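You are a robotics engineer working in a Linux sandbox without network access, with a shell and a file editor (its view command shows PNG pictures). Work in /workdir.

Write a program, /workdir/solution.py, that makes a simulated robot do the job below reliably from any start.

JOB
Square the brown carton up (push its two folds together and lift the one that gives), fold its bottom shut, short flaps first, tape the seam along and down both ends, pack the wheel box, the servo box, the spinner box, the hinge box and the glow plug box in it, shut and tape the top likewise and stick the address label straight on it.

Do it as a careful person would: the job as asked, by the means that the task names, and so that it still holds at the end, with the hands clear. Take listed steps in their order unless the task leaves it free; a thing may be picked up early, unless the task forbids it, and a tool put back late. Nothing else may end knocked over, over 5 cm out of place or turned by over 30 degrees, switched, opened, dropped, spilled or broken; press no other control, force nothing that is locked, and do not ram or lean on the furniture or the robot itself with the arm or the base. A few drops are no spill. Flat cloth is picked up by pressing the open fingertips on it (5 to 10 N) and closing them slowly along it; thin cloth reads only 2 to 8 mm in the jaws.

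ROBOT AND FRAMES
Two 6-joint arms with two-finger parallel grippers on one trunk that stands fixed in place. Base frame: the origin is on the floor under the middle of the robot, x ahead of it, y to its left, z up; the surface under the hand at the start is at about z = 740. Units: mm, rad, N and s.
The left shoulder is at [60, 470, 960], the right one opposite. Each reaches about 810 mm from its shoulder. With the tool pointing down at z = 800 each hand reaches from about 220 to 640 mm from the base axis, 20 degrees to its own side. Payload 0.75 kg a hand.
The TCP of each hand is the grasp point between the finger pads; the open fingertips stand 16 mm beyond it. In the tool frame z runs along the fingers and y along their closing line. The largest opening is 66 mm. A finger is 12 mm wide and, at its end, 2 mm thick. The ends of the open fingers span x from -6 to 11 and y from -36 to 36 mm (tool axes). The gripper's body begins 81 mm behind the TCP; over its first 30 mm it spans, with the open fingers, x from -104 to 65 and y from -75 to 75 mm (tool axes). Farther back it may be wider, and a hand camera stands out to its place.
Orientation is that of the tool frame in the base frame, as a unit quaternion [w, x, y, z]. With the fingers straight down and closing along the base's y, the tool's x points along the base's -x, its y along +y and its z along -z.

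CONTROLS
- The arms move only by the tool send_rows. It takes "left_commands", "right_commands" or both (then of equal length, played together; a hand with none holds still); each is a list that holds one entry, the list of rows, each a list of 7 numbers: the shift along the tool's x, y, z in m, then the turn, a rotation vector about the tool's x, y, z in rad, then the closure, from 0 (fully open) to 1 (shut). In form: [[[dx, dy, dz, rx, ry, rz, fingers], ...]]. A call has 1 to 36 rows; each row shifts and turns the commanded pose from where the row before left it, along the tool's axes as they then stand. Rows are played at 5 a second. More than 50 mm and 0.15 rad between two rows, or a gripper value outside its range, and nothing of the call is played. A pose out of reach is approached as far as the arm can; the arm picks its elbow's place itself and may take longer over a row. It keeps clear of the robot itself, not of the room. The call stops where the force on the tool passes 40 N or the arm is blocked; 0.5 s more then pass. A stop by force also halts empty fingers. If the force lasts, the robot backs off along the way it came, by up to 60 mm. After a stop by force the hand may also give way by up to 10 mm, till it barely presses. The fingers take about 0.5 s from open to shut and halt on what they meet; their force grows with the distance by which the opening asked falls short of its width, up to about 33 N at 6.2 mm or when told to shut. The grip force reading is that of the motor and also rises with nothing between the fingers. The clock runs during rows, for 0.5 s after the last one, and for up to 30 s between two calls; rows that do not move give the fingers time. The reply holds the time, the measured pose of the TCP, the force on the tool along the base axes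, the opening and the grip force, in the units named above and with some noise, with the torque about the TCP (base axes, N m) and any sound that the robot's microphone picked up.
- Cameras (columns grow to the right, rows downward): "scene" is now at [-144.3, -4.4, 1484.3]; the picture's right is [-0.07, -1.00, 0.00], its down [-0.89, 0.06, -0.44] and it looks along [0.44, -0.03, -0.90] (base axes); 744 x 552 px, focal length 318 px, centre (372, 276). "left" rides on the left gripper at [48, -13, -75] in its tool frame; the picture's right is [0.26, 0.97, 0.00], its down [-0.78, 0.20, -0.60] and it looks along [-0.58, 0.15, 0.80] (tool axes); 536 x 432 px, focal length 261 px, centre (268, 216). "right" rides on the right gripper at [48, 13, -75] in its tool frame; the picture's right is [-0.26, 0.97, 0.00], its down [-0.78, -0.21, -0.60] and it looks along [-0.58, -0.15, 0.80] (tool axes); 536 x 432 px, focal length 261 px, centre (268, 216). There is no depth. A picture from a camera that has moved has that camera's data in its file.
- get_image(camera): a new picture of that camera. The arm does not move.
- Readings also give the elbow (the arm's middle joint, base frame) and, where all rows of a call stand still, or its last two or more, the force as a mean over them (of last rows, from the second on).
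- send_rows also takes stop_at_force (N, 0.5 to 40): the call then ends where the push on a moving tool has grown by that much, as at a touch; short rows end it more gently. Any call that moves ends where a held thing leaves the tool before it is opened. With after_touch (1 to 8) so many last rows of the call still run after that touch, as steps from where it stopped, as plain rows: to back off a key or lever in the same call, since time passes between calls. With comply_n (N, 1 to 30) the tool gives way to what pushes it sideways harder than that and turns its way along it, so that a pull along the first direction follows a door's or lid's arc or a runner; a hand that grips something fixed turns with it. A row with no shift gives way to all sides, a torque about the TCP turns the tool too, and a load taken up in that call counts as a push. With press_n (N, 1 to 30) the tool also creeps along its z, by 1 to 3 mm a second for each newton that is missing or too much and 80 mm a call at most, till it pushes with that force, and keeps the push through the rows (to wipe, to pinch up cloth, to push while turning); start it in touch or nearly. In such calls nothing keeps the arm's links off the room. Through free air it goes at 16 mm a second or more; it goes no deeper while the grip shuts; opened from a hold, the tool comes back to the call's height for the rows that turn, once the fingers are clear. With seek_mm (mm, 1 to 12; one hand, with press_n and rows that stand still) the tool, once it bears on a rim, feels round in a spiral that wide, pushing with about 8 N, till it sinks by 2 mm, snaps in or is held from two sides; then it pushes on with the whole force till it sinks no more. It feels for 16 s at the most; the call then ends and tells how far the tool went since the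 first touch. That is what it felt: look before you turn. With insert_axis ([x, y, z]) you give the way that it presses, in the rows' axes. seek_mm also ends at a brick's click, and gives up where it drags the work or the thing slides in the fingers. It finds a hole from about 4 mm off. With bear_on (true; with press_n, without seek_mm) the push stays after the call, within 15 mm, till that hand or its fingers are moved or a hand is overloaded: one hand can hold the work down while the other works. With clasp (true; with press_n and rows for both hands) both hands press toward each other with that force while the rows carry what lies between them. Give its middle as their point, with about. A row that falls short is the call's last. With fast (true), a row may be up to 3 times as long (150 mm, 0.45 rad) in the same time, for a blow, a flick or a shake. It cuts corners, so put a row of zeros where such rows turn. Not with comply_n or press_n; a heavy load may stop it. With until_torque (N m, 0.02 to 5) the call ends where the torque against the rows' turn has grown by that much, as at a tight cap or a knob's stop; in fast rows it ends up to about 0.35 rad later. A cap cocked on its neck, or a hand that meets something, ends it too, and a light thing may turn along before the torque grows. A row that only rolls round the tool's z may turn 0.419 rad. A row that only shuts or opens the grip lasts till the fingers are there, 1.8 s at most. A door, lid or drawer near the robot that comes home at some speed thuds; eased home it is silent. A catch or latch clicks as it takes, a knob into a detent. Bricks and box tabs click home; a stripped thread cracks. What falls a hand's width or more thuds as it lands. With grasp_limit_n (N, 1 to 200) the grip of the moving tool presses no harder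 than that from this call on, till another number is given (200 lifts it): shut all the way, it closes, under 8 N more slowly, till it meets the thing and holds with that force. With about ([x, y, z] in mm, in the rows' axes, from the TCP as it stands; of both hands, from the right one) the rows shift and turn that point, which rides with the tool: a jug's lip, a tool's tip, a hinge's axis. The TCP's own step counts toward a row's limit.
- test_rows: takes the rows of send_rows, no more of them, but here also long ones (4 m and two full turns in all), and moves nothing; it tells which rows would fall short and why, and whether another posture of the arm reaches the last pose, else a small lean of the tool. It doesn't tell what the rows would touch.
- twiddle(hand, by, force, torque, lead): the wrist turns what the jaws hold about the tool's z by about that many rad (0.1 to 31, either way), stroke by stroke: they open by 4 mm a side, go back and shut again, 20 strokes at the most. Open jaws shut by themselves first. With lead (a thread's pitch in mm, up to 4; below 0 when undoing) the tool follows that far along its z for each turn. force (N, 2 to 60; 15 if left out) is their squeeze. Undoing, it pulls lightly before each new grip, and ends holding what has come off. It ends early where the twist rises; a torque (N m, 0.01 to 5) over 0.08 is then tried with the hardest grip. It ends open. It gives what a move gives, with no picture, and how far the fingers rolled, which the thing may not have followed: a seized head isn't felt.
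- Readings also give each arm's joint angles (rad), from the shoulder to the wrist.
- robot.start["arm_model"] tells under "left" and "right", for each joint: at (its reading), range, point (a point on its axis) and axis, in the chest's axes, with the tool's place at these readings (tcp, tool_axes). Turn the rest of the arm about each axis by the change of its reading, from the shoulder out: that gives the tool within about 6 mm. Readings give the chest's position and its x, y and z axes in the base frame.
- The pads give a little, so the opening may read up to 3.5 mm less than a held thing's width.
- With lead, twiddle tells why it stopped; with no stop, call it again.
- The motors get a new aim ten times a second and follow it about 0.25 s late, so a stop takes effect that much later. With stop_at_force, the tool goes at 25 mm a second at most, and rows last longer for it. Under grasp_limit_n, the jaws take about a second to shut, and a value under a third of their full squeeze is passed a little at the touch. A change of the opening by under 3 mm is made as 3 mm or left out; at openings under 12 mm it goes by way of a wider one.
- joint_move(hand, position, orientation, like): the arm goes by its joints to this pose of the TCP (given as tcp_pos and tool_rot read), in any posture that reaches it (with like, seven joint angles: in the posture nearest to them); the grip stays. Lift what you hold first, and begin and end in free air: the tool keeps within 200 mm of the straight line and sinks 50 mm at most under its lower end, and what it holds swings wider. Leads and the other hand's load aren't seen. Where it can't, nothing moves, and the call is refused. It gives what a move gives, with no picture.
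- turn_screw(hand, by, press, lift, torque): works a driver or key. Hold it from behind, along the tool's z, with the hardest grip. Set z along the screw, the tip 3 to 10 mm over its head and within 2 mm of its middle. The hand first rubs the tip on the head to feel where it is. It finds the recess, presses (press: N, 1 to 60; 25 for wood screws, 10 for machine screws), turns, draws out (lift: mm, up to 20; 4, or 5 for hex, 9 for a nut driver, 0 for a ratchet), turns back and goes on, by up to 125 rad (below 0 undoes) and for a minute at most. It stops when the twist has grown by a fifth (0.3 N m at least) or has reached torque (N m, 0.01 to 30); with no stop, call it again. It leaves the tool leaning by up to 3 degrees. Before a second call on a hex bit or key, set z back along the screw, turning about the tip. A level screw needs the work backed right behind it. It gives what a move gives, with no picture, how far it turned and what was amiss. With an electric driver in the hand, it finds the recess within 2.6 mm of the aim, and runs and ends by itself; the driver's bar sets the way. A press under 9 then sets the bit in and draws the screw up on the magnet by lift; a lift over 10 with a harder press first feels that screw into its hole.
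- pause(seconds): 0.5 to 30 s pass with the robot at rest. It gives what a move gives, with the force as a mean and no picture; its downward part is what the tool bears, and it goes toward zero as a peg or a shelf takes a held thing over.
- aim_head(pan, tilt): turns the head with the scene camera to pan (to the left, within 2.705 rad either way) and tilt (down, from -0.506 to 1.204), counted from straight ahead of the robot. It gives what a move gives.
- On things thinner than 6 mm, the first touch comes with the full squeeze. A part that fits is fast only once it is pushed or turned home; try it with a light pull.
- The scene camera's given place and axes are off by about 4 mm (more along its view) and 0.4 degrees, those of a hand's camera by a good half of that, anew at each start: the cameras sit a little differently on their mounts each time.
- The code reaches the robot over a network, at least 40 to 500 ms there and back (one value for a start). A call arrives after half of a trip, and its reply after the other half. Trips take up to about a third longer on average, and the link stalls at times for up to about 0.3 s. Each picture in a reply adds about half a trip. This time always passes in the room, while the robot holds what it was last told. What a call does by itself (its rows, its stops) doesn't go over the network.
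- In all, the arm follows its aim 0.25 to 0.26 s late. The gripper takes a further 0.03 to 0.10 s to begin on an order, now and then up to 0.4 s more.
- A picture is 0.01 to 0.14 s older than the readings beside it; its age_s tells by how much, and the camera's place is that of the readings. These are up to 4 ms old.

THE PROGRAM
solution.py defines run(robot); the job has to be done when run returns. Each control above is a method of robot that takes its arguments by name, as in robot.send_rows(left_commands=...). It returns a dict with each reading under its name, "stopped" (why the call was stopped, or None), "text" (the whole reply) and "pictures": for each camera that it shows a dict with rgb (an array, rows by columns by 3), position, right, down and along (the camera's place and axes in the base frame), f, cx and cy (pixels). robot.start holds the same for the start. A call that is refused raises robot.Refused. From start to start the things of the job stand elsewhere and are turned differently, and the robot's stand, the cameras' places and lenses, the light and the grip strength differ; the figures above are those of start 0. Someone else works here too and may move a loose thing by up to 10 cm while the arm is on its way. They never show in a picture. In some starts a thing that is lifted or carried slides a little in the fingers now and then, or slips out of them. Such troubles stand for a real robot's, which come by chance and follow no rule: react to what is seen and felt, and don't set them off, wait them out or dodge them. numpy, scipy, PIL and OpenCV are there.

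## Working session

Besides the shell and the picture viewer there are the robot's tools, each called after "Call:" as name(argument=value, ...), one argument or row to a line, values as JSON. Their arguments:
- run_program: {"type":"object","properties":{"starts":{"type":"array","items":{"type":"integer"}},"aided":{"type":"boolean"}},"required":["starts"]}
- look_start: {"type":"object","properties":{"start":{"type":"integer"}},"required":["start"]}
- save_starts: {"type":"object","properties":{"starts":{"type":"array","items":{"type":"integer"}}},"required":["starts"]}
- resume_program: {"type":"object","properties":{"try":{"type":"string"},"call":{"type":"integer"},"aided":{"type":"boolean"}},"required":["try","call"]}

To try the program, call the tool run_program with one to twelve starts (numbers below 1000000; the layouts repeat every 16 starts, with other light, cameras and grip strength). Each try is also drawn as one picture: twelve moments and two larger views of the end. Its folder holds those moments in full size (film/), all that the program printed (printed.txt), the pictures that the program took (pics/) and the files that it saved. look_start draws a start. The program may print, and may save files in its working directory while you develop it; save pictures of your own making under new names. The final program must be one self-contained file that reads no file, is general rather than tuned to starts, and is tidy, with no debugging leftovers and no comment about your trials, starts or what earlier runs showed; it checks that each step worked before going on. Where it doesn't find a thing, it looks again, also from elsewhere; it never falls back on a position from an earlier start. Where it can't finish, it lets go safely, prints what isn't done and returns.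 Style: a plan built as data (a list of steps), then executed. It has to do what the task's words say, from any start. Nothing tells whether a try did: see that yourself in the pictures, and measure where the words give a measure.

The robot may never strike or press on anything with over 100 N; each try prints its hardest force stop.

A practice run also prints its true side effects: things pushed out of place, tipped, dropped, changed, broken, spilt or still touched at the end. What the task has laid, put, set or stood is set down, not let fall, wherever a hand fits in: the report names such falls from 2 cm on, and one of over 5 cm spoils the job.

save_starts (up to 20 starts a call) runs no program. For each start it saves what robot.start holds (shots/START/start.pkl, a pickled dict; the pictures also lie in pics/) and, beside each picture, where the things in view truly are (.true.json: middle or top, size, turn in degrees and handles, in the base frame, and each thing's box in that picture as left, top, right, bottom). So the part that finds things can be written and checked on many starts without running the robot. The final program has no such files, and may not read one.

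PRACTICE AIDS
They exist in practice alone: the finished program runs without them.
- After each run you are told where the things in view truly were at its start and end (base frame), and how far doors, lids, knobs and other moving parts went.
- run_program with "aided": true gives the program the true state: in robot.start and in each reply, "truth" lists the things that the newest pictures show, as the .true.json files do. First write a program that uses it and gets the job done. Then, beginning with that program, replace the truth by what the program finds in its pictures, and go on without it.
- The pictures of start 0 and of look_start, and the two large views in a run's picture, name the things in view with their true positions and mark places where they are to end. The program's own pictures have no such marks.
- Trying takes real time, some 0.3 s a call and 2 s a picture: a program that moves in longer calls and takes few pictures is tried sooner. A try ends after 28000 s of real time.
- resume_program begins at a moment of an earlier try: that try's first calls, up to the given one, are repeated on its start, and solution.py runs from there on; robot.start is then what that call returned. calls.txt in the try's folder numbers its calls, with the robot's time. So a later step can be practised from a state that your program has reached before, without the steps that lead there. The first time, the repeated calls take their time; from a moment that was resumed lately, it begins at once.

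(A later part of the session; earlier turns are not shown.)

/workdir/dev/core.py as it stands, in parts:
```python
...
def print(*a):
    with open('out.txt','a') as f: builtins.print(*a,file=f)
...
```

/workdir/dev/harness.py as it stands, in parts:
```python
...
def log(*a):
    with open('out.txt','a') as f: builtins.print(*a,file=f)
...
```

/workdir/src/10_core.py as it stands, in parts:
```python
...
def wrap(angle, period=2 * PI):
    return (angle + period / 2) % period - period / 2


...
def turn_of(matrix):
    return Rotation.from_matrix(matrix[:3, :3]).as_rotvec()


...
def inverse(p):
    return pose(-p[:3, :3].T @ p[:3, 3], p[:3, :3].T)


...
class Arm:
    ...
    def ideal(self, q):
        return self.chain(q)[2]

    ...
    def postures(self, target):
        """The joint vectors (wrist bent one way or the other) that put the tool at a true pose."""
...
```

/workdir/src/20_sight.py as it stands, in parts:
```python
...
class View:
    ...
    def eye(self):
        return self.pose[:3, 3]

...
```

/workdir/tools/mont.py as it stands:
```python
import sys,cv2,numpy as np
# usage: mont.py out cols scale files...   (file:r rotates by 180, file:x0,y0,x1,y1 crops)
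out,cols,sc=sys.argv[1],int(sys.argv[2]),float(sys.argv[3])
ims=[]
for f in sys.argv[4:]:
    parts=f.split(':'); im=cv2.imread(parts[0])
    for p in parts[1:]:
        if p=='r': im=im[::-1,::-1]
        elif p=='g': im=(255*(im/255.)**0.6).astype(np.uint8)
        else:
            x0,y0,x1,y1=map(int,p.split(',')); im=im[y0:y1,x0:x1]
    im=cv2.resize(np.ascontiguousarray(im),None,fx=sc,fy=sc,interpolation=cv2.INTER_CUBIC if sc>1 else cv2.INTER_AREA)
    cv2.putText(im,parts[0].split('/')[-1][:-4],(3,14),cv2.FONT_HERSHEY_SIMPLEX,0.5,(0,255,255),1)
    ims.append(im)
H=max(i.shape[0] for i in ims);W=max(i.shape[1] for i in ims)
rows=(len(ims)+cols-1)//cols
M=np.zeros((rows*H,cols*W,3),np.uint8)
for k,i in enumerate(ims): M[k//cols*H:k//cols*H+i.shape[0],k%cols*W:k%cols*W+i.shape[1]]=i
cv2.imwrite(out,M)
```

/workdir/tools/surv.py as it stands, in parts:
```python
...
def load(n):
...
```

```bash
cd /workdir; M=1 W=260 tools/brief 61 2; ls runs/061_start2/*.png | xargs -n1 basename | tr '\n' ' '
```

```text
 carton upright [386 -82] az 133 corner 89 [81 92 87 92] sup 1.00
label [557.2 -372.2 -0.3]
 way work_with_the_label r {side: 1, facing: 1, tilt: 20, swerve: -15} cost 8.3 slack 0.26 q5 0.64 q3 1.48 {}
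 m 293 717s r[476 -282 908] e[-1.7 2.5 9.1] 1.1 F[1 0 2] w23.8
 m 295 721s r[459 -370 829] e[0.5 -0 -0.3] 0.6 F[2 1 3] w23.8
 m 296 722s r[501 -370 820] e[1.6 1.9 0] 0.4 F[-5 -2 4] w23.8
 m 297 724s r[501 -370 820] e[2.9 2.2 5] 1.7 F[-15 -3 14] w0.3
 m 298 727s r[476 -370 930] e[1.9 2.4 -1] 0.3 F[-1 -1 -4] w0.0
 LABEL lifted [-306.1 99.4 109] {centre: [522.0, -374.0, 901.0], yaw: -90.0, tilt: 35, foot_top_z: [871.0, 930.0]}
 m 300 732s r[387 -136 947] e[0.1 -1.1 -1.4] 0.5 F[-8 -2 1] w0.0
 m 301 733s r[387 -136 947] e[-0.7 1 -0.7] 0.4 F[-2 -1 1] w0.0
 m 302 734s r[387 -136 947] e[-1.1 0.6 -0.4] 0.3 F[6 3 -2] w0.0
 m 303 738s l[315 4 990] e[-1.2 0.6 -2.6] 0.1 F[-2 2 0] w66.1
 LABEL above [11.8 35.8 124] {centre: [352.0, -98.0, 916.0], yaw: 43.0, tilt: 35, foot_top_z: [886.0, 946.0]}
 m 308 741s r[387 -136 904] e[-0.5 0.6 -0.3] 0.4 F[2 1 2] w0.0
 LABEL 9 [11.8 34.4 82] {centre: [353.0, -97.0, 874.0], yaw: 43.0, tilt: 34, foot_top_z: [845.0, 903.0]}
 m 310 742s r[392 -141 892] e[-0.6 0.9 -0.7] 0.3 F[-7 -2 2] w0.0
 LABEL 10 [8.3 35 76] {centre: [355.0, -100.0, 868.0], yaw: 43.0, tilt: 26, foot_top_z: [845.0, 890.0]}
 m 312 745s r[398 -148 860] e[-2.9 0.8 -0.8] 0.4 F[-7 -3 3] w0.0
 LABEL 12 [4.7 37 59] {centre: [356.0, -104.0, 851.0], yaw: 43.0, tilt: 0, foot_top_z: [845.0, 858.0]}
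 LABEL down [4.7 37 59] {centre: [356.0, -104.0, 851.0], yaw: 43.0, tilt: 0, foot_top_z: [845.0, 858.0]}
 way rubbing l {tilt: 42, facing: 1, side: 1} cost 4.2 slack 0.34 q5 0.36 q3 1.06 {other arm: 7}
 m 316 750s l[300 -40 942] e[-1.3 0.4 -3.6] 0.3 F[2 -8 -1] w40.0
 m 317 753s l[317 -58 844] e[-0.1 -2.5 14] 1.4 F[-5 8 15] w39.8
 LABEL pressed [3.3 35.5 59] {centre: [358.0, -104.0, 851.0], yaw: 43.0, tilt: 0, foot_top_z: [845.0, 858.0]}
 m 320 756s l[348 -91 844] e[-5.2 -6.7 14.1] 1.5 F[-8 10 13] w39.8
 LABEL rubbed [-8 35.1 59] {centre: [366.0, -112.0, 851.0], yaw: 43.0, tilt: 0, foot_top_z: [845.0, 858.0]}
 m 323 758s r[398 -148 865] e[0.3 -0.5 1.3] 0.3 F[5 2 -4] w10.1
 LABEL opened [-5.2 35.2 66] {centre: [364.0, -110.0, 858.0], yaw: 43.0, tilt: 0, foot_top_z: [845.0, 871.0]}
 m 326 761s r[420 -171 866] e[0.1 0.4 -1.3] 0.2 F[-6 -1 3] w10.1
 LABEL drawn [-9.4 35 53] {centre: [367.0, -113.0, 845.0], yaw: 43.0, tilt: 0, foot_top_z: [845.0, 845.0]}
 m 329 764s r[446 -199 942] e[1.8 -0 -2.8] 0.4 F[-1 -2 -4] w10.1
 LABEL away [-9.4 35 53] {centre: [367.0, -113.0, 845.0], yaw: 43.0, tilt: 0, foot_top_z: [845.0, 845.0]}
 m 332 766s l[381 -126 844] e[-1.7 -5.8 14] 1.7 F[-8 12 9] w39.8
 LABEL rubbed2 [-57.4 31.9 53] {centre: [402.0, -146.0, 845.0], yaw: 44.0, tilt: 0, foot_top_z: [844.0, 845.0]}
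 m 334 768s l[375 -120 912] e[0.1 -1.7 -0.3] 0.5 F[5 -10 -2] w40.0
 m 335 772s r[650 -320 1115] e[-0.2 2.9 -4.8] 0.7 F[8 2 -2] w10.1
 m 337 776s r[330 -420 1080] e[0.1 -1.1 1.8] 1.0 F[7 1 2] w10.1
 m 338 781s l[394 2 875] e[-0.7 0.1 -1.1] 0.6 F[1 0 3] w66.1
 LABEL end [-56 32 53] {centre: [401.0, -145.0, 845.0], yaw: 44.0, tilt: 0, foot_top_z: [845.0, 845.0]}
film.png v077s.png v078s.png v079s.png v080l.png v081s.png v082r.png v083l.png v084l.png v085l.png v086l.png v087s.png v088r.png v089s.png v090l.png v091l.png v092r.png v093l.png v094r.png v095l.png v096r.png v097l.png v098r.png v099r.png v100l.png v101s.png v102l.png 
```

```bash
cd /workdir/runs/061_start2 && python3 ../../tools/mont.py ../../v/a.png 3 1.0 v080l.png:r v086l.png:r v091l.png:r v093l.png:r v095l.png:r v102l.png:r; python3 ../../tools/mont.py ../../v/b.png 2 2.4 v081s.png:250,150,550,400 v101s.png:250,150,550,400
```

```text
(no output)
```

View /workdir/v/a.png

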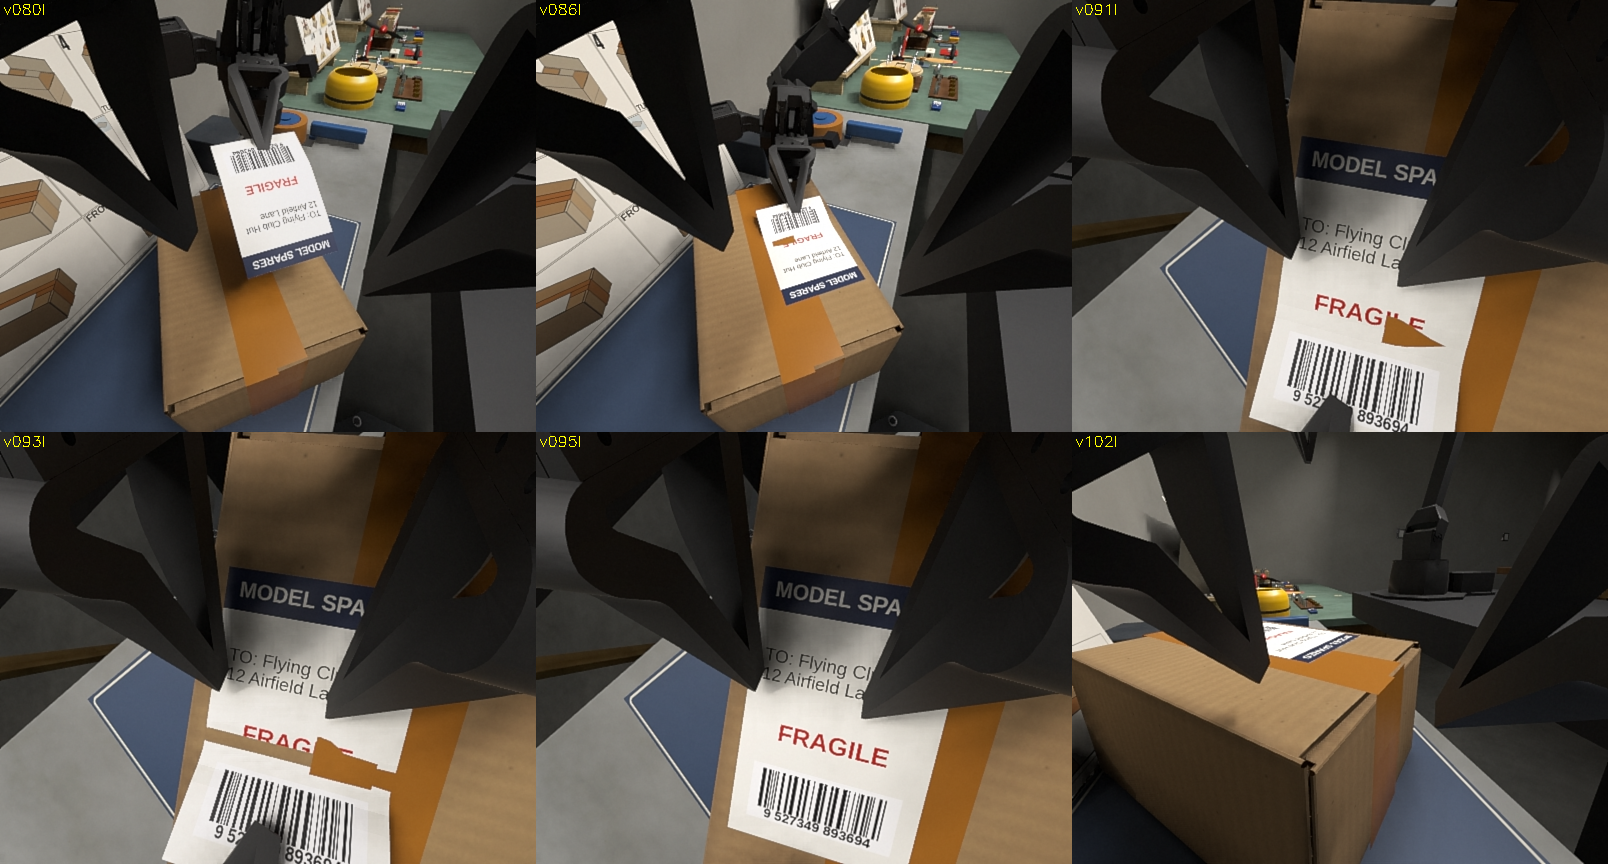

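View /workdir/v/b.png

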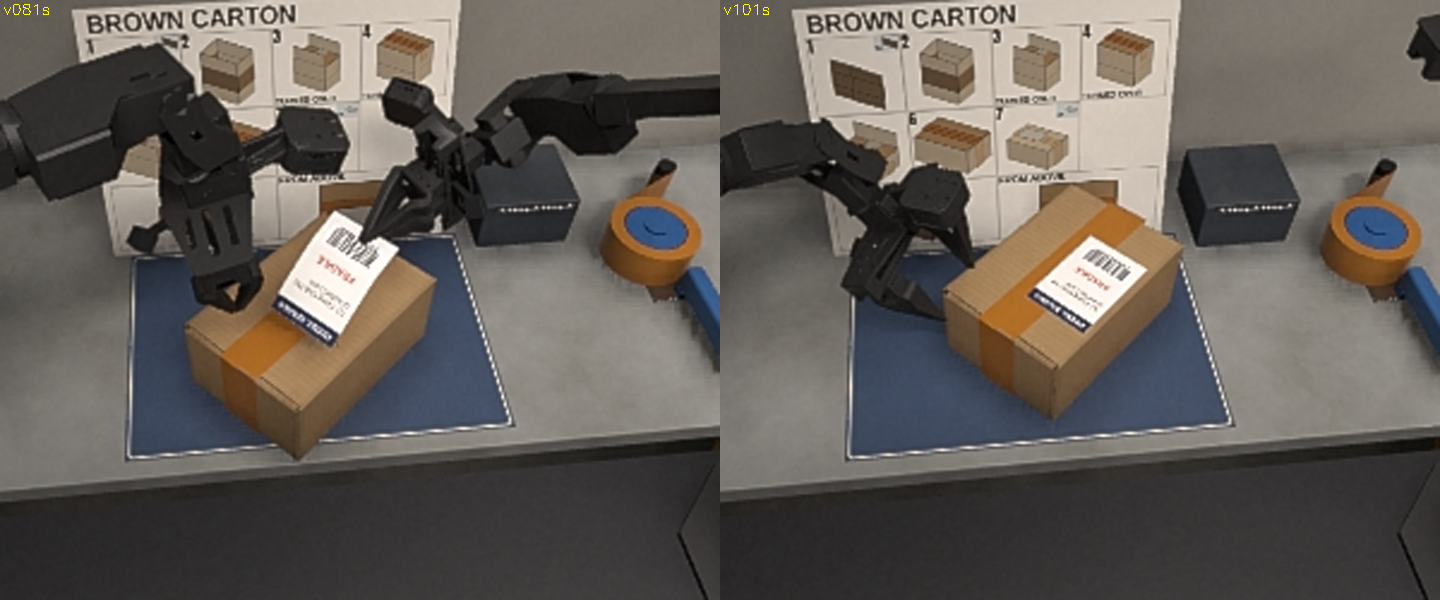

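```bash
cd /workdir && cat tools/ed.py; M=1 W=200 tools/brief 59 2 8 8; M=1 W=200 tools/brief 59 2 21 21;  M=1 W=220 tools/brief 59 8 3 3 | head -30;  M=1 W=220 tools/brief 59 2 3 3 | head -30;  M=1 W=220 tools/brief 59 14 3 4 | head -40
```

```text
def sub(f,*pairs):
    f='/workdir/'+f; s=open(f).read()
    for a,b in zip(pairs[::2],pairs[1::2]):
        assert s.count(a)==1,(f,a,s.count(a)); s=s.replace(a,b)
    open(f,'w').write(s)
== 8 tape the bottom (call 114, 262s, cpu 27)
 way hold_on_both_flaps l {tilt: 42, facing: 1} cost 2.9 slack 0.50 q5 0.42 q3 1.52 {}
 m 115 270s l[345 -21 995] e[-0.6 1.1 -4.2] 0.5 F[0 1 2] w66.1
 m 117 274s l[345 -21 907] e[0 -6.2 23.3] 2.6 F[-3 3 17] w65.0
 m 118 274s r[535 -208 1150] e[3.1 1.1 -9.3] 1.6 F[-4 -1 -5] w21.6
 m 119 276s r[535 -208 1082] e[-2.4 -1.3 -9.7] 1.4 F[0 0 -1] w21.6
 m 120 277s r[535 -208 1082] e[-0.3 -1.1 -7.1] 1.0 F[1 -1 -5] w21.6
 m 121 278s r[535 -208 1082] e[-0.3 0.4 -4.4] 0.4 F[2 0 -8] w21.6
 TEXT 122 [heard: rip]
 m 122 282s r[496 -168 1095] e[6.7 -6.1 -6] 2.6 F[5 -3 -10] w21.8
 TEXT 123 [heard: rip, rip, rip]
 m 123 287s r[421 -93 1114] e[0 -1.2 9.9] 1.4 F[-2 -5 0] w23.8
 m 124 288s l[345 -1 967] e[-0.9 -0.2 0.7] 0.1 F[0 -1 -4] w66.1
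 way hold_beside_the_seam l {lean: 0.6} cost 1.6 slack 0.56 q5 0.97 q3 1.19 {}
 m 125 291s l[452 -8 1010] e[-1.7 1.8 -1.5] 0.8 F[-3 5 2] w0.0
 m 127 294s l[414 -3 980] e[-0.3 -0.5 -1.6] 0.2 F[-8 6 -1] w0.0
 m 128 297s l[414 -3 914] e[1.3 -3.2 14.4] 1.6 F[4 -1 16] w0.0
 TEXT 129 [heard: rip, rip, rip, rip, rip]
 TEXT 130 [heard: rip]
 m 131 316s r[241 90 1085] e[-4.5 3.6 -8.9] 1.4 F[0 3 -7] w22.4
 m 132 318s l[414 -3 980] e[0.8 1.5 -2.6] 0.8 F[0 0 -3] w0.0
 TEXT 133 [heard: snap]
 m 133 321s l[591 111 1164] e[-0.6 -3.1 -4.7] 0.4 F[8 -5 -1] w0.0
 m 135 327s l[330 420 1080] e[3 -0.7 -0.7] 0.7 F[5 -1 2] w0.0
 m 136 329s r[255 76 1165] e[-3.4 3.7 -8.7] 1.6 F[1 0 -9] w22.1
 m 137 332s r[535 -208 1151] e[-0.8 -0.2 5.5] 0.2 F[-8 -3 -8] w21.8
 carton bottom up [397 -73] az 134 corner 86 [91 93 96 91] sup 0.90
== 21 tape the top (call 259, 622s, cpu 42)
 way hold_on_both_flaps l {tilt: 34, facing: 1} cost 4.0 slack 0.45 q5 0.44 q3 1.50 {}
 m 260 628s l[333 -30 924] e[1.1 0.6 -9] 0.7 F[-3 6 0] w66.1
 m 262 631s l[333 -30 836] e[1.3 -7 22] 2.6 F[-6 9 24] w65.2
 m 263 632s r[520 -219 1152] e[-1.6 8.2 -10.8] 2.3 F[-5 -1 -6] w21.6
 m 264 634s r[520 -219 1009] e[-3.2 4 -10.6] 2.0 F[0 0 -2] w21.6
 m 265 636s r[520 -219 1009] e[0.6 1.4 -10.1] 1.3 F[0 0 -6] w21.6
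 m 266 637s r[520 -219 1009] e[0.5 1.1 -1.2] 0.3 F[4 1 -7] w21.6
 TEXT 267 [heard: rip, snap, rip]
 m 267 641s r[482 -178 1023] e[4.3 -4.5 -4.4] 3.1 F[5 -2 -9] w22.1
 TEXT 268 [heard: rip, rip, rip]
 m 268 646s r[408 -101 1042] e[-1.6 2.1 9.4] 1.9 F[-1 -5 2] w23.8
 TEXT 269 [heard: rip]
 m 269 647s l[333 -10 896] e[-0.1 1.2 -12.1] 0.9 F[4 -7 -3] w66.1
 way hold_beside_the_seam l {lean: 0.6} cost 1.5 slack 0.44 q5 0.88 q3 1.30 {}
 TEXT 270 [heard: rip]
 m 270 650s l[433 -31 969] e[-1.9 2 -12.8] 1.2 F[-4 6 3] w0.0
 m 272 654s l[402 -12 906] e[2.2 1.3 -1.5] 0.7 F[-7 5 0] w0.0
 m 273 656s l[402 -12 840] e[2.5 -3.5 14.8] 1.4 F[-1 2 12] w0.0
 TEXT 274 [heard: rip, rip, rip, rip, rip]
 TEXT 275 [heard: rip, snap, rip]
 TEXT 276 [heard: snap]
 m 276 674s r[231 85 1012] e[-6.5 2.3 -13.6] 2.5 F[0 10 -5] w22.1
 m 277 676s l[402 -12 906] e[1.1 2.8 -3.9] 0.6 F[0 -1 -4] w0.0
 m 278 679s l[587 91 1081] e[0.1 -1.2 -4.4] 0.7 F[8 -4 -2] w0.0
 m 280 686s l[330 420 1080] e[1.2 -2.6 2.1] 0.8 F[5 -2 3] w0.0
 m 281 687s r[245 70 1092] e[-6.7 4.2 -9.5] 2.5 F[0 1 -8] w21.8
 m 282 691s r[520 -219 1152] e[-3.3 4.5 -0.4] 1.0 F[-9 -3 -8] w21.8
 carton upright [386 -82] az 133 corner 90 [82 92 87 92] sup 0.99
== 3 square the carton up (call 67, 116s, cpu 30)
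 way push_on_the_folds l {facing: 1, skew: 0, offset: -18} cost 4.5 slack 0.32 q5 0.38 q3 2.06 {}
 way push_on_the_folds r {facing: 1, skew: -15, offset: -18} cost 4.4 slack 0.62 q5 0.47 q3 2.04 {}
 m 68 126s r[536 -286 945] e[-3.6 1.7 -3.9] 0.5 F[1 1 1] w0.0
 m 70 133s l[328 248 816] e[3.6 0 1.8] 0.6 F[2 0 2] w0.0 r[373 -159 814] e[-0.5 -2.2 -1.2] 0.2 F[0 0 3] w0.0
 m 72 135s l[328 248 752] e[2.8 0.3 0.5] 0.8 F[-3 3 4] w0.0 r[373 -159 750] e[2 -0.2 2.2] 0.6 F[-8 -8 11] w0.0
 TEXT 73 [stopped in row 8 (left hand): the force on the tool passed its limit at 51 N (the readings are from after the stop); the commanded pose is now the measured one]
 TROUBLE a move was cut short: stopped in row 8 (left hand): the force on the tool passed its limit at 51 N (the readings are from after the stop); the commanded pose is now the measured one
 m 73 138s l[349 68 920] e[-14 172.2 -166.7] 28.7 F[2 -1 0] w0.0 r[367 -113 901] e[10 -35.6 -141.2] 20.5 F[3 1 -1] w0.0
 m 74 140s l[332 261 848] e[4.8 2.8 6] 1.0 F[-1 -1 -5] w0.0
 m 76 142s r[373 -174 850] e[0.8 2.1 9.3] 1.5 F[5 4 -4] w0.0
 carton lying [375 49] az 7 corner 2 [0 -0 0 0] sup 1.00
 CHECK FAILED square the carton up
 way push_on_the_folds l {facing: 1, skew: 0, offset: -18} cost 2.8 slack 0.31 q5 0.38 q3 2.05 {}
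 way push_on_the_folds r {facing: 1, skew: -15, offset: -18} cost 2.8 slack 0.61 q5 0.47 q3 2.03 {}
 m 79 147s l[332 250 816] e[1.6 0.2 1.6] 0.3 F[2 0 4] w0.0 r[376 -157 814] e[-1 1.6 0.8] 0.5 F[0 0 3] w0.0
 m 81 150s l[332 250 752] e[0.1 -2.6 1.2] 0.4 F[-5 4 7] w0.0 r[376 -157 750] e[1.5 1.9 2.2] 0.3 F[-5 -5 6] w0.0
 TEXT 82 [stopped in row 9 (left hand): the force on the tool passed its limit at 50 N (the readings are from after the stop); the commanded pose is now the measured one]
 TROUBLE a move was cut short: stopped in row 9 (left hand): the force on the tool passed its limit at 50 N (the readings are from after the stop); the commanded pose is now the measured one
 m 82 152s l[352 70 921] e[-15.9 172.5 -168.3] 29.1 F[0 1 1] w0.0 r[369 -112 901] e[10.4 -33.6 -141] 20.2 F[2 1 -1] w0.0
 m 83 154s l[333 263 847] e[2.5 -1.8 5.1] 1.1 F[0 0 -5] w0.0
 m 85 157s r[376 -170 851] e[1.3 0.9 8.5] 1.3 F[5 4 -4] w0.0
 carton lying [377 52] az 7 corner 2 [0 -0 0 0] sup 1.00
 CHECK FAILED square the carton up
 way push_on_the_folds l {facing: 1, skew: 0, offset: -18} cost 2.8 slack 0.32 q5 0.39 q3 2.05 {}
 way push_on_the_folds r {facing: 1, skew: -15, offset: -18} cost 2.8 slack 0.61 q5 0.47 q3 2.01 {}
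 m 88 162s l[333 252 816] e[3.7 0.1 2.8] 0.6 F[1 0 3] w0.0 r[378 -155 814] e[-1.5 -1.5 -1] 0.5 F[-1 0 2] w0.0
 m 90 164s l[333 252 752] e[1.5 0 0.9] 0.5 F[-8 5 9] w0.0 r[378 -155 750] e[1.1 0.7 2.3] 0.7 F[-8 -7 11] w0.0
 TEXT 91 [stopped in row 10 (left hand): the force on the tool passed its limit at 48 N (the readings are from after the stop); the commanded pose is now the measured one]
 TROUBLE a move was cut short: stopped in row 10 (left hand): the force on the tool passed its limit at 48 N (the readings are from after the stop); the commanded pose is now the measured one
== 3 square the carton up (call 67, 111s, cpu 21)
 way push_on_the_folds l {facing: 1, skew: 0, offset: -18} cost 4.1 slack 0.44 q5 0.53 q3 1.52 {}
 way push_on_the_folds r {facing: 1, skew: 0, offset: -18} cost 2.7 slack 0.38 q5 0.76 q3 2.06 {}
 m 68 120s l[590 258 1023] e[1.2 5 -6.7] 1.0 F[-5 2 1] w0.0
 m 70 127s l[404 122 816] e[3.4 -2.5 -0.5] 0.5 F[-5 3 2] w0.0 r[403 -288 814] e[1.8 0.5 -0.7] 0.5 F[2 0 2] w0.0
 m 72 129s l[404 122 752] e[0.7 -1.5 0.9] 0.3 F[-6 6 6] w0.0 r[403 -288 750] e[2.2 -0.9 2.5] 0.5 F[-11 -5 14] w0.0
 m 74 140s l[403 -27 921] e[2 2.8 -2.9] 0.4 F[0 4 -4] w0.0 r[403 -210 901] e[1.3 -1.8 -0.7] 0.5 F[0 -2 2] w0.0
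 m 76 162s l[403 87 812] e[1.2 0.3 -3] 0.4 F[5 -4 -5] w0.0 r[403 -260 929] e[-1 -0.2 -0.8] 0.5 F[2 1 -4] w0.0
 carton lying [423 -82] az -1 corner 88 [-0 1 0 1] sup 0.82
== 3 square the carton up (call 35, 47s, cpu 13)
 way push_on_the_folds l {facing: 1, skew: 0, offset: 0} cost 4.5 slack 0.54 q5 0.44 q3 1.73 {}
 way push_on_the_folds r {facing: 1, skew: 0, offset: 0} cost 3.0 slack 0.25 q5 1.02 q3 1.21 {}
 m 36 60s l[564 338 978] e[-1.2 0.4 -0] 0.2 F[0 0 2] w0.0
 m 38 66s r[672 -326 1092] e[0.6 -1.3 -1.4] 0.3 F[-8 -2 0] w0.0
 m 40 70s l[411 239 816] e[-0.7 -1.3 0.6] 0.4 F[0 0 1] w0.0 r[515 -157 814] e[-0.8 -0.1 -0.9] 0.3 F[-10 -3 2] w0.0
 m 42 73s l[411 239 752] e[0.8 -1.4 0.8] 0.3 F[-4 2 3] w0.0 r[515 -157 750] e[-0.6 1.2 2.1] 0.3 F[-13 -7 8] w0.0
 m 44 85s l[457 64 921] e[0.1 1.4 -3.5] 0.6 F[1 1 -5] w0.0 r[503 -113 901] e[1.9 -2.3 -0.9] 0.4 F[1 -1 3] w0.0
 m 46 106s l[428 175 812] e[0.1 -0.8 -1] 0.4 F[5 -3 -3] w0.0 r[516 -161 928] e[-0.5 0 -5.1] 0.6 F[0 1 -5] w0.0
 carton lying [476 11] az 15 corner 86 [-0 1 0 -0] sup 0.86
== 4 stand it bottom up (call 47, 106s, cpu 14)
 way lift_by_the_flap r {tilt: 15, lag: 17, swerve: 10, facing: -1} cost 7.6 slack 0.44 q5 0.46 q3 0.64 {}
 m 48 110s r[486 13 1009] e[-0.3 1.7 -5.8] 0.5 F[6 6 -3] w43.8
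 m 50 114s r[325 -32 908] e[0.9 2.9 1] 0.3 F[0 1 2] w43.8
 m 52 116s r[369 -11 895] e[-0.4 0.4 -1.1] 0.2 F[-4 -6 2] w43.8
 m 53 117s r[369 -11 895] e[0.2 5.1 3.9] 1.5 F[-2 -3 8] w6.1
 TROUBLE the fingers have missed the flap
 m 54 119s l[420 202 900] e[-0.1 -0.2 -0.4] 0.3 F[1 -1 -4] w0.0
 m 56 122s r[369 -11 895] e[0.8 4.4 1.9] 0.6 F[0 0 2] w25.3
 m 57 124s r[333 -28 965] e[-0.1 1.1 -5] 0.6 F[2 8 -4] w25.3
 carton lying [478 2] az -74 corner 76 [-0 1 0 0] sup 0.76
 CHECK FAILED stand it bottom up
 TROUBLE no way is found for the lift by the flap
 m 60 128s l[414 230 989] e[0.2 0 0.1] 0.4 F[0 -2 -5] w0.0
 m 62 130s r[334 -27 960] e[-0.3 0.2 -0.2] 0.2 F[0 0 0] w45.4
 m 63 132s r[299 -43 1031] e[-0.7 1.2 -3.2] 0.3 F[2 6 -3] w45.4
 carton lying [373 -37] az -77 corner 79 [-0 0 0 0] sup 0.83
 CHECK FAILED stand it bottom up
 TROUBLE no way is found for the lift by the flap
 m 66 137s l[408 258 1079] e[-0.7 -0 0.6] 0.3 F[1 -1 -4] w0.0
 m 68 140s r[263 -59 1098] e[-0.5 0.3 -1.9] 0.3 F[1 0 -5] w45.3
 carton lying [322 -62] az -88 corner 80 [-0 0 0 1] sup 0.65
 CHECK FAILED stand it bottom up
GAVE UP stand it bottom up no way is found for the lift by the flap
```

```bash
cd /workdir && cat > tools/kp.py <<'E'
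from off import *
rec=pickle.load(open('/workdir/runs/060_start2/rec.pkl','rb'))
def jac(a,q):
    p=a.ideal(q); J=np.zeros((6,6))
    for i in range(6):
        d=a.ideal(q+1e-5*np.eye(6)[i]); J[:3,i]=(d[:3,3]-p[:3,3])/1e-5/1000; J[3:,i]=turn_of(d@inverse(p))/1e-5
    return J
E,T=[],[]
for side,q,cmd,F,M in rec:
    a=L if side=='left' else R
    qc=min([q+wrap(k-q) for k in a.postures(cmd)],key=lambda k:np.abs(k-q).sum())
    E.append(q-qc); T.append(jac(a,q).T@np.r_[F,M])
E,T=np.array(E),np.array(T); print(len(E))
for i in range(6):
    k=np.polyfit(E[:,i],T[:,i],1); print(i,k,np.corrcoef(E[:,i],T[:,i])[0,1],(E[:,i]*1000).round(0),T[:,i].round(2))
E
cd tools && python3 kp.py; python3 - <<'E'
import pickle
l=pickle.load(open('/workdir/runs/006_start2/log.pkl','rb')); print(len(l),type(l[0]),l[3] if len(str(l[3]))<1500 else str(l[3])[:1500])
E
```

```text
14
0 [40.49  0.25] 0.48543643028594113 [ 2. -1.  0. -8. -4.  0.  1.  1.  3. -8. -4. -7. -2.  2.] [ 0.25  0.47  0.16 -0.17  0.11  0.08  0.51  0.49  0.56 -0.42  0.39  0.22  0.22 -0.38]
1 [89.68 -1.3 ] 0.7673609805861323 [-5. -3. 22. -8. -3.  4. 30.  3.  3. 24. 36. 28. 28. 23.] [-1.49  0.03 -0.02 -1.08 -1.64 -1.51  1.6  -0.88 -3.86 -0.78  2.02  2.02  2.12  1.73]
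2 [126.26  -0.29] 0.8210171761701559 [  3.  21.  -3.  -3.  -6.  -6.  -4.   9.   8. -13.  -5.  -3.  -4.  12.] [-1.26  2.11 -1.78 -1.14 -1.57 -1.47  0.33  0.64  1.88 -2.28  0.01 -0.06  0.01  1.42]
3 [17.65 -0.08] 0.48628325294093866 [-2. -7.  2. 12. -7.  3. -2.  1.  4. -7. -4. -7. -2.  3.] [ 0.07 -0.22  0.22 -0.09 -0.21 -0.23 -0.28 -0.02  0.09 -0.18 -0.27 -0.26 -0.29  0.3 ]
4 [24.74 -0.05] 0.17821666743624387 [ 10.   1.  -2.  18.  16.   7.   2.  -3. -10.  -0.   7.   3.   8.   1.] [-0.3   1.69 -1.33 -0.38 -0.71 -0.63  0.91 -0.41 -1.68 -0.53  1.04  1.13  1.28  0.67]
5 [ 3.43 -0.01] 0.7479151506376164 [  9.   6.  -7. -25.  -8.  -6.   4.   2.   2.  -1.   3.   4.   1.  -3.] [ 0.05 -0.   -0.03 -0.09 -0.01 -0.03 -0.01  0.03  0.02 -0.06  0.01 -0.03  0.   -0.06]
75 <class 'tuple'> ({'left': array([ 0.92477369,  0.50159372,  1.48147794,  0.0419874 ,  0.3314962 ,
       -2.50575617]), 'right': array([-0.2234766 , -0.44136679,  2.03529487,  0.        ,  1.54766458,
       -0.2234766 ])}, {'stopped': None, 'text': "t: 15.4\nleft_tcp_pos: [432.4, -24.9, 918.8]\nleft_tool_rot: [0.28, 0.914, -0.115, 0.269]\nleft_ft_force: [6.1, -7.0, -2.5]\nleft_ft_torque: [0.01, 0.08, 0.02]\nleft_width: 66.1\nleft_grasp_force: 0.1\nleft_joint angles: [0.925, 0.539, 0.0, 1.473, 0.009, 0.332, -2.473]\nleft_elbow: [184.0, 306.2, 1187.0]\nright_tcp_pos: [280.4, -521.7, 1045.6]\nright_tool_rot: [-0.006, 0.001, 1.0, 0.013]\nright_ft_force: [3.8, -0.9, 1.3]\nright_ft_torque: [-0.05, 0.11, -0.01]\nright_width: 66.1\nright_grasp_force: 0.1\nright_joint angles: [-0.25, -0.424, 0.0, 2.037, 0.023, 1.548, -0.25]\nright_elbow: [-6.9, -453.0, 1258.0]\nleft joints allow a turn about the tool's z of: [0.524, -5.585]\nchest position: [-0.1, -0.0, 960.0]\nchest axes: [[1.0, 0.0, 0.0], [0.0, 1.0, 0.0], [0.0, 0.0, 1.0]]\nhead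 pan, tilt: [-0.065, 0.777]", 't': 15.4, 'left_tcp_pos': [432.4, -24.9, 918.8], 'left_tool_rot': [0.28, 0.914, -0.115, 0.269], 'left_ft_force': [6.1, -7.0, -2.5], 'left_ft_torque': [0.01, 0.08, 0.02], 'left_width': 66.1, 'left_grasp_force': 0.1, 'left_joint angles': [0.925, 0.539, 0.0, 1.473, 0.009, 0.332, -2.473], 'left_elbow': [184.0, 306.2, 1187.0], 'right_tcp_pos': [280.4, -521.7, 1045.6], 'right_tool_rot': [-0.006, 0.001, 1.0, 0.013], 'right_ft_force': [3.8, -0.9, 1.3],
```

```bash
cd /workdir/tools && cat > kp.py <<'E'
from off import *
def jac(a,q):
    p=a.ideal(q); J=np.zeros((6,6))
    for i in range(6):
        d=a.ideal(q+1e-5*np.eye(6)[i]); J[:3,i]=(d[:3,3]-p[:3,3])/1e-5/1000; J[3:,i]=turn_of(d@inverse(p))/1e-5
    return J
if __name__=='__main__':
  for run in('006_start2','006_start13'):
   for a in(L,R):
    E,T=[],[]
    for c,r in pickle.load(open(f'/workdir/runs/{run}/log.pkl','rb')):
        if not isinstance(c,dict) or a.side not in c or a.side+'_joint angles' not in r: continue
        q=np.delete(r[a.side+'_joint angles'],2); e=q-c[a.side]
        if np.abs(e).max()>.06: continue
        E.append(e); T.append(jac(a,q).T@np.r_[r[a.side+'_ft_force'],r[a.side+'_ft_torque']])
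    E,T=np.array(E),np.array(T); print(run,a.side,len(E),[(round(np.polyfit(E[:,i],T[:,i],1)[0],1),round(np.corrcoef(E[:,i],T[:,i])[0,1],2)) for i in range(6)])
E
python3 kp.py
```

```text
006_start2 left 75 [(np.float64(4.2), np.float64(0.08)), (np.float64(17.3), np.float64(0.35)), (np.float64(39.6), np.float64(0.27)), (np.float64(-0.6), np.float64(-0.05)), (np.float64(0.9), np.float64(0.01)), (np.float64(0.3), np.float64(0.14))]
006_start2 right 73 [(np.float64(8.9), np.float64(0.18)), (np.float64(4.1), np.float64(0.15)), (np.float64(28.7), np.float64(0.36)), (np.float64(-1.1), np.float64(-0.05)), (np.float64(-2.2), np.float64(-0.04)), (np.float64(1.8), np.float64(0.36))]
006_start13 left 75 [(np.float64(-1.5), np.float64(-0.02)), (np.float64(16.1), np.float64(0.32)), (np.float64(66.9), np.float64(0.39)), (np.float64(0.5), np.float64(0.04)), (np.float64(17.7), np.float64(0.12)), (np.float64(0.7), np.float64(0.38))]
006_start13 right 68 [(np.float64(26.4), np.float64(0.24)), (np.float64(6.7), np.float64(0.33)), (np.float64(4.1), np.float64(0.06)), (np.float64(0.7), np.float64(0.04)), (np.float64(5.0), np.float64(0.11)), (np.float64(0.7), np.float64(0.32))]
```

```bash
cd /workdir && head -c 2600 runs/015_start2/out.txt | cut -c1-260; echo; echo ----; head -c 2200 runs/030_start2/out.txt | cut -c1-260
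```

```text
 11    11s l goal [420. 118. 760.] err [ 1.9 -0.1 -1.8] 0.5 F [ 4.7 -3.7 -3.9] w 0.0 g 25.8 
 11    11s r goal [ 420. -289.  762.] err [ 2.  -0.2 -0.6] 0.4 F [1.7 1.2 1.7] w 0.0 g 25.9 
try 744 749
 12    12s l goal [420. 116. 756.] err [1.9 0.2 1. ] 0.2 F [-5.7  4.3  4.3] w 0.0 g 25.2 
 12    12s r goal [ 420. -287.  761.] err [ 1.6 -0.6 -1.2] 0.4 F [-2.6 -0.6  2.5] w 0.0 g 25.6 
 13    14s l goal [420. 112. 756.] err [-0.4  0.  -0.8] 0.3 F [-4.   3.   3.2] w 0.0 g 25.3 
 13    14s r goal [ 420. -282.  761.] err [ 1.8 -0.7 -1.2] 0.1 F [-6.1 -1.2  3. ] w 0.0 g 25.7 
   snap2 call 15 btf=0 bw=178 fbf=0 lbf=0 ltf=0 lw=2 rbf=0 rw=2 ('carton', [422.0, -11.0, 742.0], -90.0, 0)
 16    17s l goal [420.  94. 756.] err [ 9.7 14.5 -0.8] 1.4 F [-11.3  25.1  13.3] w 0.0 g 25.9 
 16    17s r goal [ 420. -264.  761.] err [  7.2 -18.8  -2.9] 1.9 F [ -7.1 -23.1   8.8] w 0.0 g 26.0 
   snap3 call 17 btf=0 bw=178 fbf=0 lbf=0 ltf=0 lw=2 rbf=0 rw=2 ('carton', [430.0, -12.0, 742.0], -91.0, 0)
 18    20s r goal [ 420. -263.  781.] err [  6.5 -18.7  -5.5] 1.9 F [  4.2 -16.6  -4.4] w 0.0 g 25.9 
   snap4 call 19 btf=0 bw=171 fbf=0 lbf=0 ltf=0 lw=8 rbf=0 rw=8 ('carton', [430.0, -13.0, 742.0], -91.0, 0)
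 20    22s r goal [ 420. -258.  801.] err [  6.8 -19.4  -3.9] 2.0 F [ -1.7 -18.    0.3] w 0.0 g 25.4 
   snap5 call 21 btf=0 bw=164 fbf=0 lbf=0 ltf=0 lw=15 rbf=0 rw=15 ('carton', [431.0, -13.0, 742.0], -91.0, 0)
   snap7 call 23 btf=0 bw=164 fbf=0 lbf=0 ltf=0 lw=15 rbf=0 rw=15 ('carton', [431.0, -13.0, 742.0], -91.0, 0)

----
  4     9s l goal [412. 119. 816.] err [ 3.  -2.8  0.9] 0.3 F [0.2 0.2 1.6] w 0.0 g 25.8 
  4     9s r goal [ 412. -291.  814.] err [ 4.7 -0.   2.8] 0.4 F [0.9 0.5 1.6] w 0.0 g 25.4 
  5    12s l goal [412. 119. 752.] err [ 0.  -1.8  1.9] 0.6 F [-5.7  3.8  4.4] w 0.0 g 25.1 
  5    12s r goal [ 412. -291.  750.] err [ 0.9 -1.   3.4] 0.4 F [-10.8  -5.1  13.5] w 0.0 g 25.4 
touch [ -0.  230.2 737.9] [   1.  -163.   739.4] [-5.7  3.8  4.4] [-10.8  -5.1  13.5]
  6    13s l goal [412. 117. 758.] err [ 0.9 -0.9 -0.4] 0.5 F [ 1.7 -2.  -4.4] w 0.0 g 25.5 
  6    13s r goal [ 412. -289.  767.] err [-0.1 -0.1 -0.6] 0.4 F [ 5.1  0.4 -4.9] w 0.0 g 26.1 
  7    14s l goal [412. 115. 753.] err [ 0.7 -0.7  0.8] 0.5 F [-3.6  3.   2.5] w 0.0 g 26.0 
  7    14s r goal [ 412. -287.  762.] err [1.4 0.7 1. ] 0.5 F [-4.5 -2.2  3.2] w 0.0 g 25.7 
  8    16s l goal [412.  89. 753.] err [12.2 17.7  0.9] 1.5 F [-12.5  29.4  17.4] w 0.0 g 26.5 
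  8    16s r goal [ 412. -261.  762.] err [  9.4 -21.5  -0.9] 2.2 F [ -7.6 -25.1   9.3] w 0.0 g 26.2 
  9    18s l goal [412.  91. 753.] err [12.2 15.8  1. ] 1.2 F [ 3.  15.3  2.9] w 0.0 g 26.4 
  9    18s r goal [ 412. -257.  799.] err [  9.1 -19.9  -0.5] 2.7 F [  6.1 -18.6  -2. ] w 0.0 g 26.0 
 10    21s l goal [412.  37. 755.] err [ 2.8  4.8 -2.8] 0.5 F [0.1 4.5 1.3] w 0.0 g 25.7 
 10    21s r goal [ 412. -198.  904.] err [ 3.5 -7.1  3.7] 1.0 F [-6.9 -9.5  3.3] w 0.0 g 26.1 
   snap1 call 11 bbf=0 btf=0 bw=90 fbf=0 lbf=0 ltf=0 lw=89 rbf=0 ('carton', [421.0, -81.0, 743.0], -89.0, 1)
 12    25s l goal [412.  49. 755.] err [-0.8 -0.9 -1.5] 0.5 F [ 5.8 -5.2 -4.3] w 0.0 g 25.5 
 12    25s r goal [ 412. -337.  839.] err [ 0.7 -1.   0.3] 0.2 F [0.8 0.4 3.3] w 0.0 g 26.2 
 13    26s l goal [412.  69. 825.] err [ 0.6  1.7 -2.5] 0.5 F [ 5.7 -5.5 -3.8] w 0.0 g 25.6 
 13    26s r goal [ 412. -357.  859.] err [ 0.8 -0.2  1.3] 0.5 F [-0.8  1.  -3.5] w 0.0 g 25.9 
   snap2 call 14 bbf=0 btf=0 bw=146 fbf=0 lbf=0 ltf=0 lw=33 rbf=0 ('carton', [419.0, -81.0, 742.0], -90.0, 0)
       front [419.0, -81.0, 742.0] -90.0 0 
       left wall [419.0, -32.0, 787.0] None None 33.6
       left bottom flap [334.0, -33.0, 787.0] None None 0.0
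       left top flap [504.0, -32.
```

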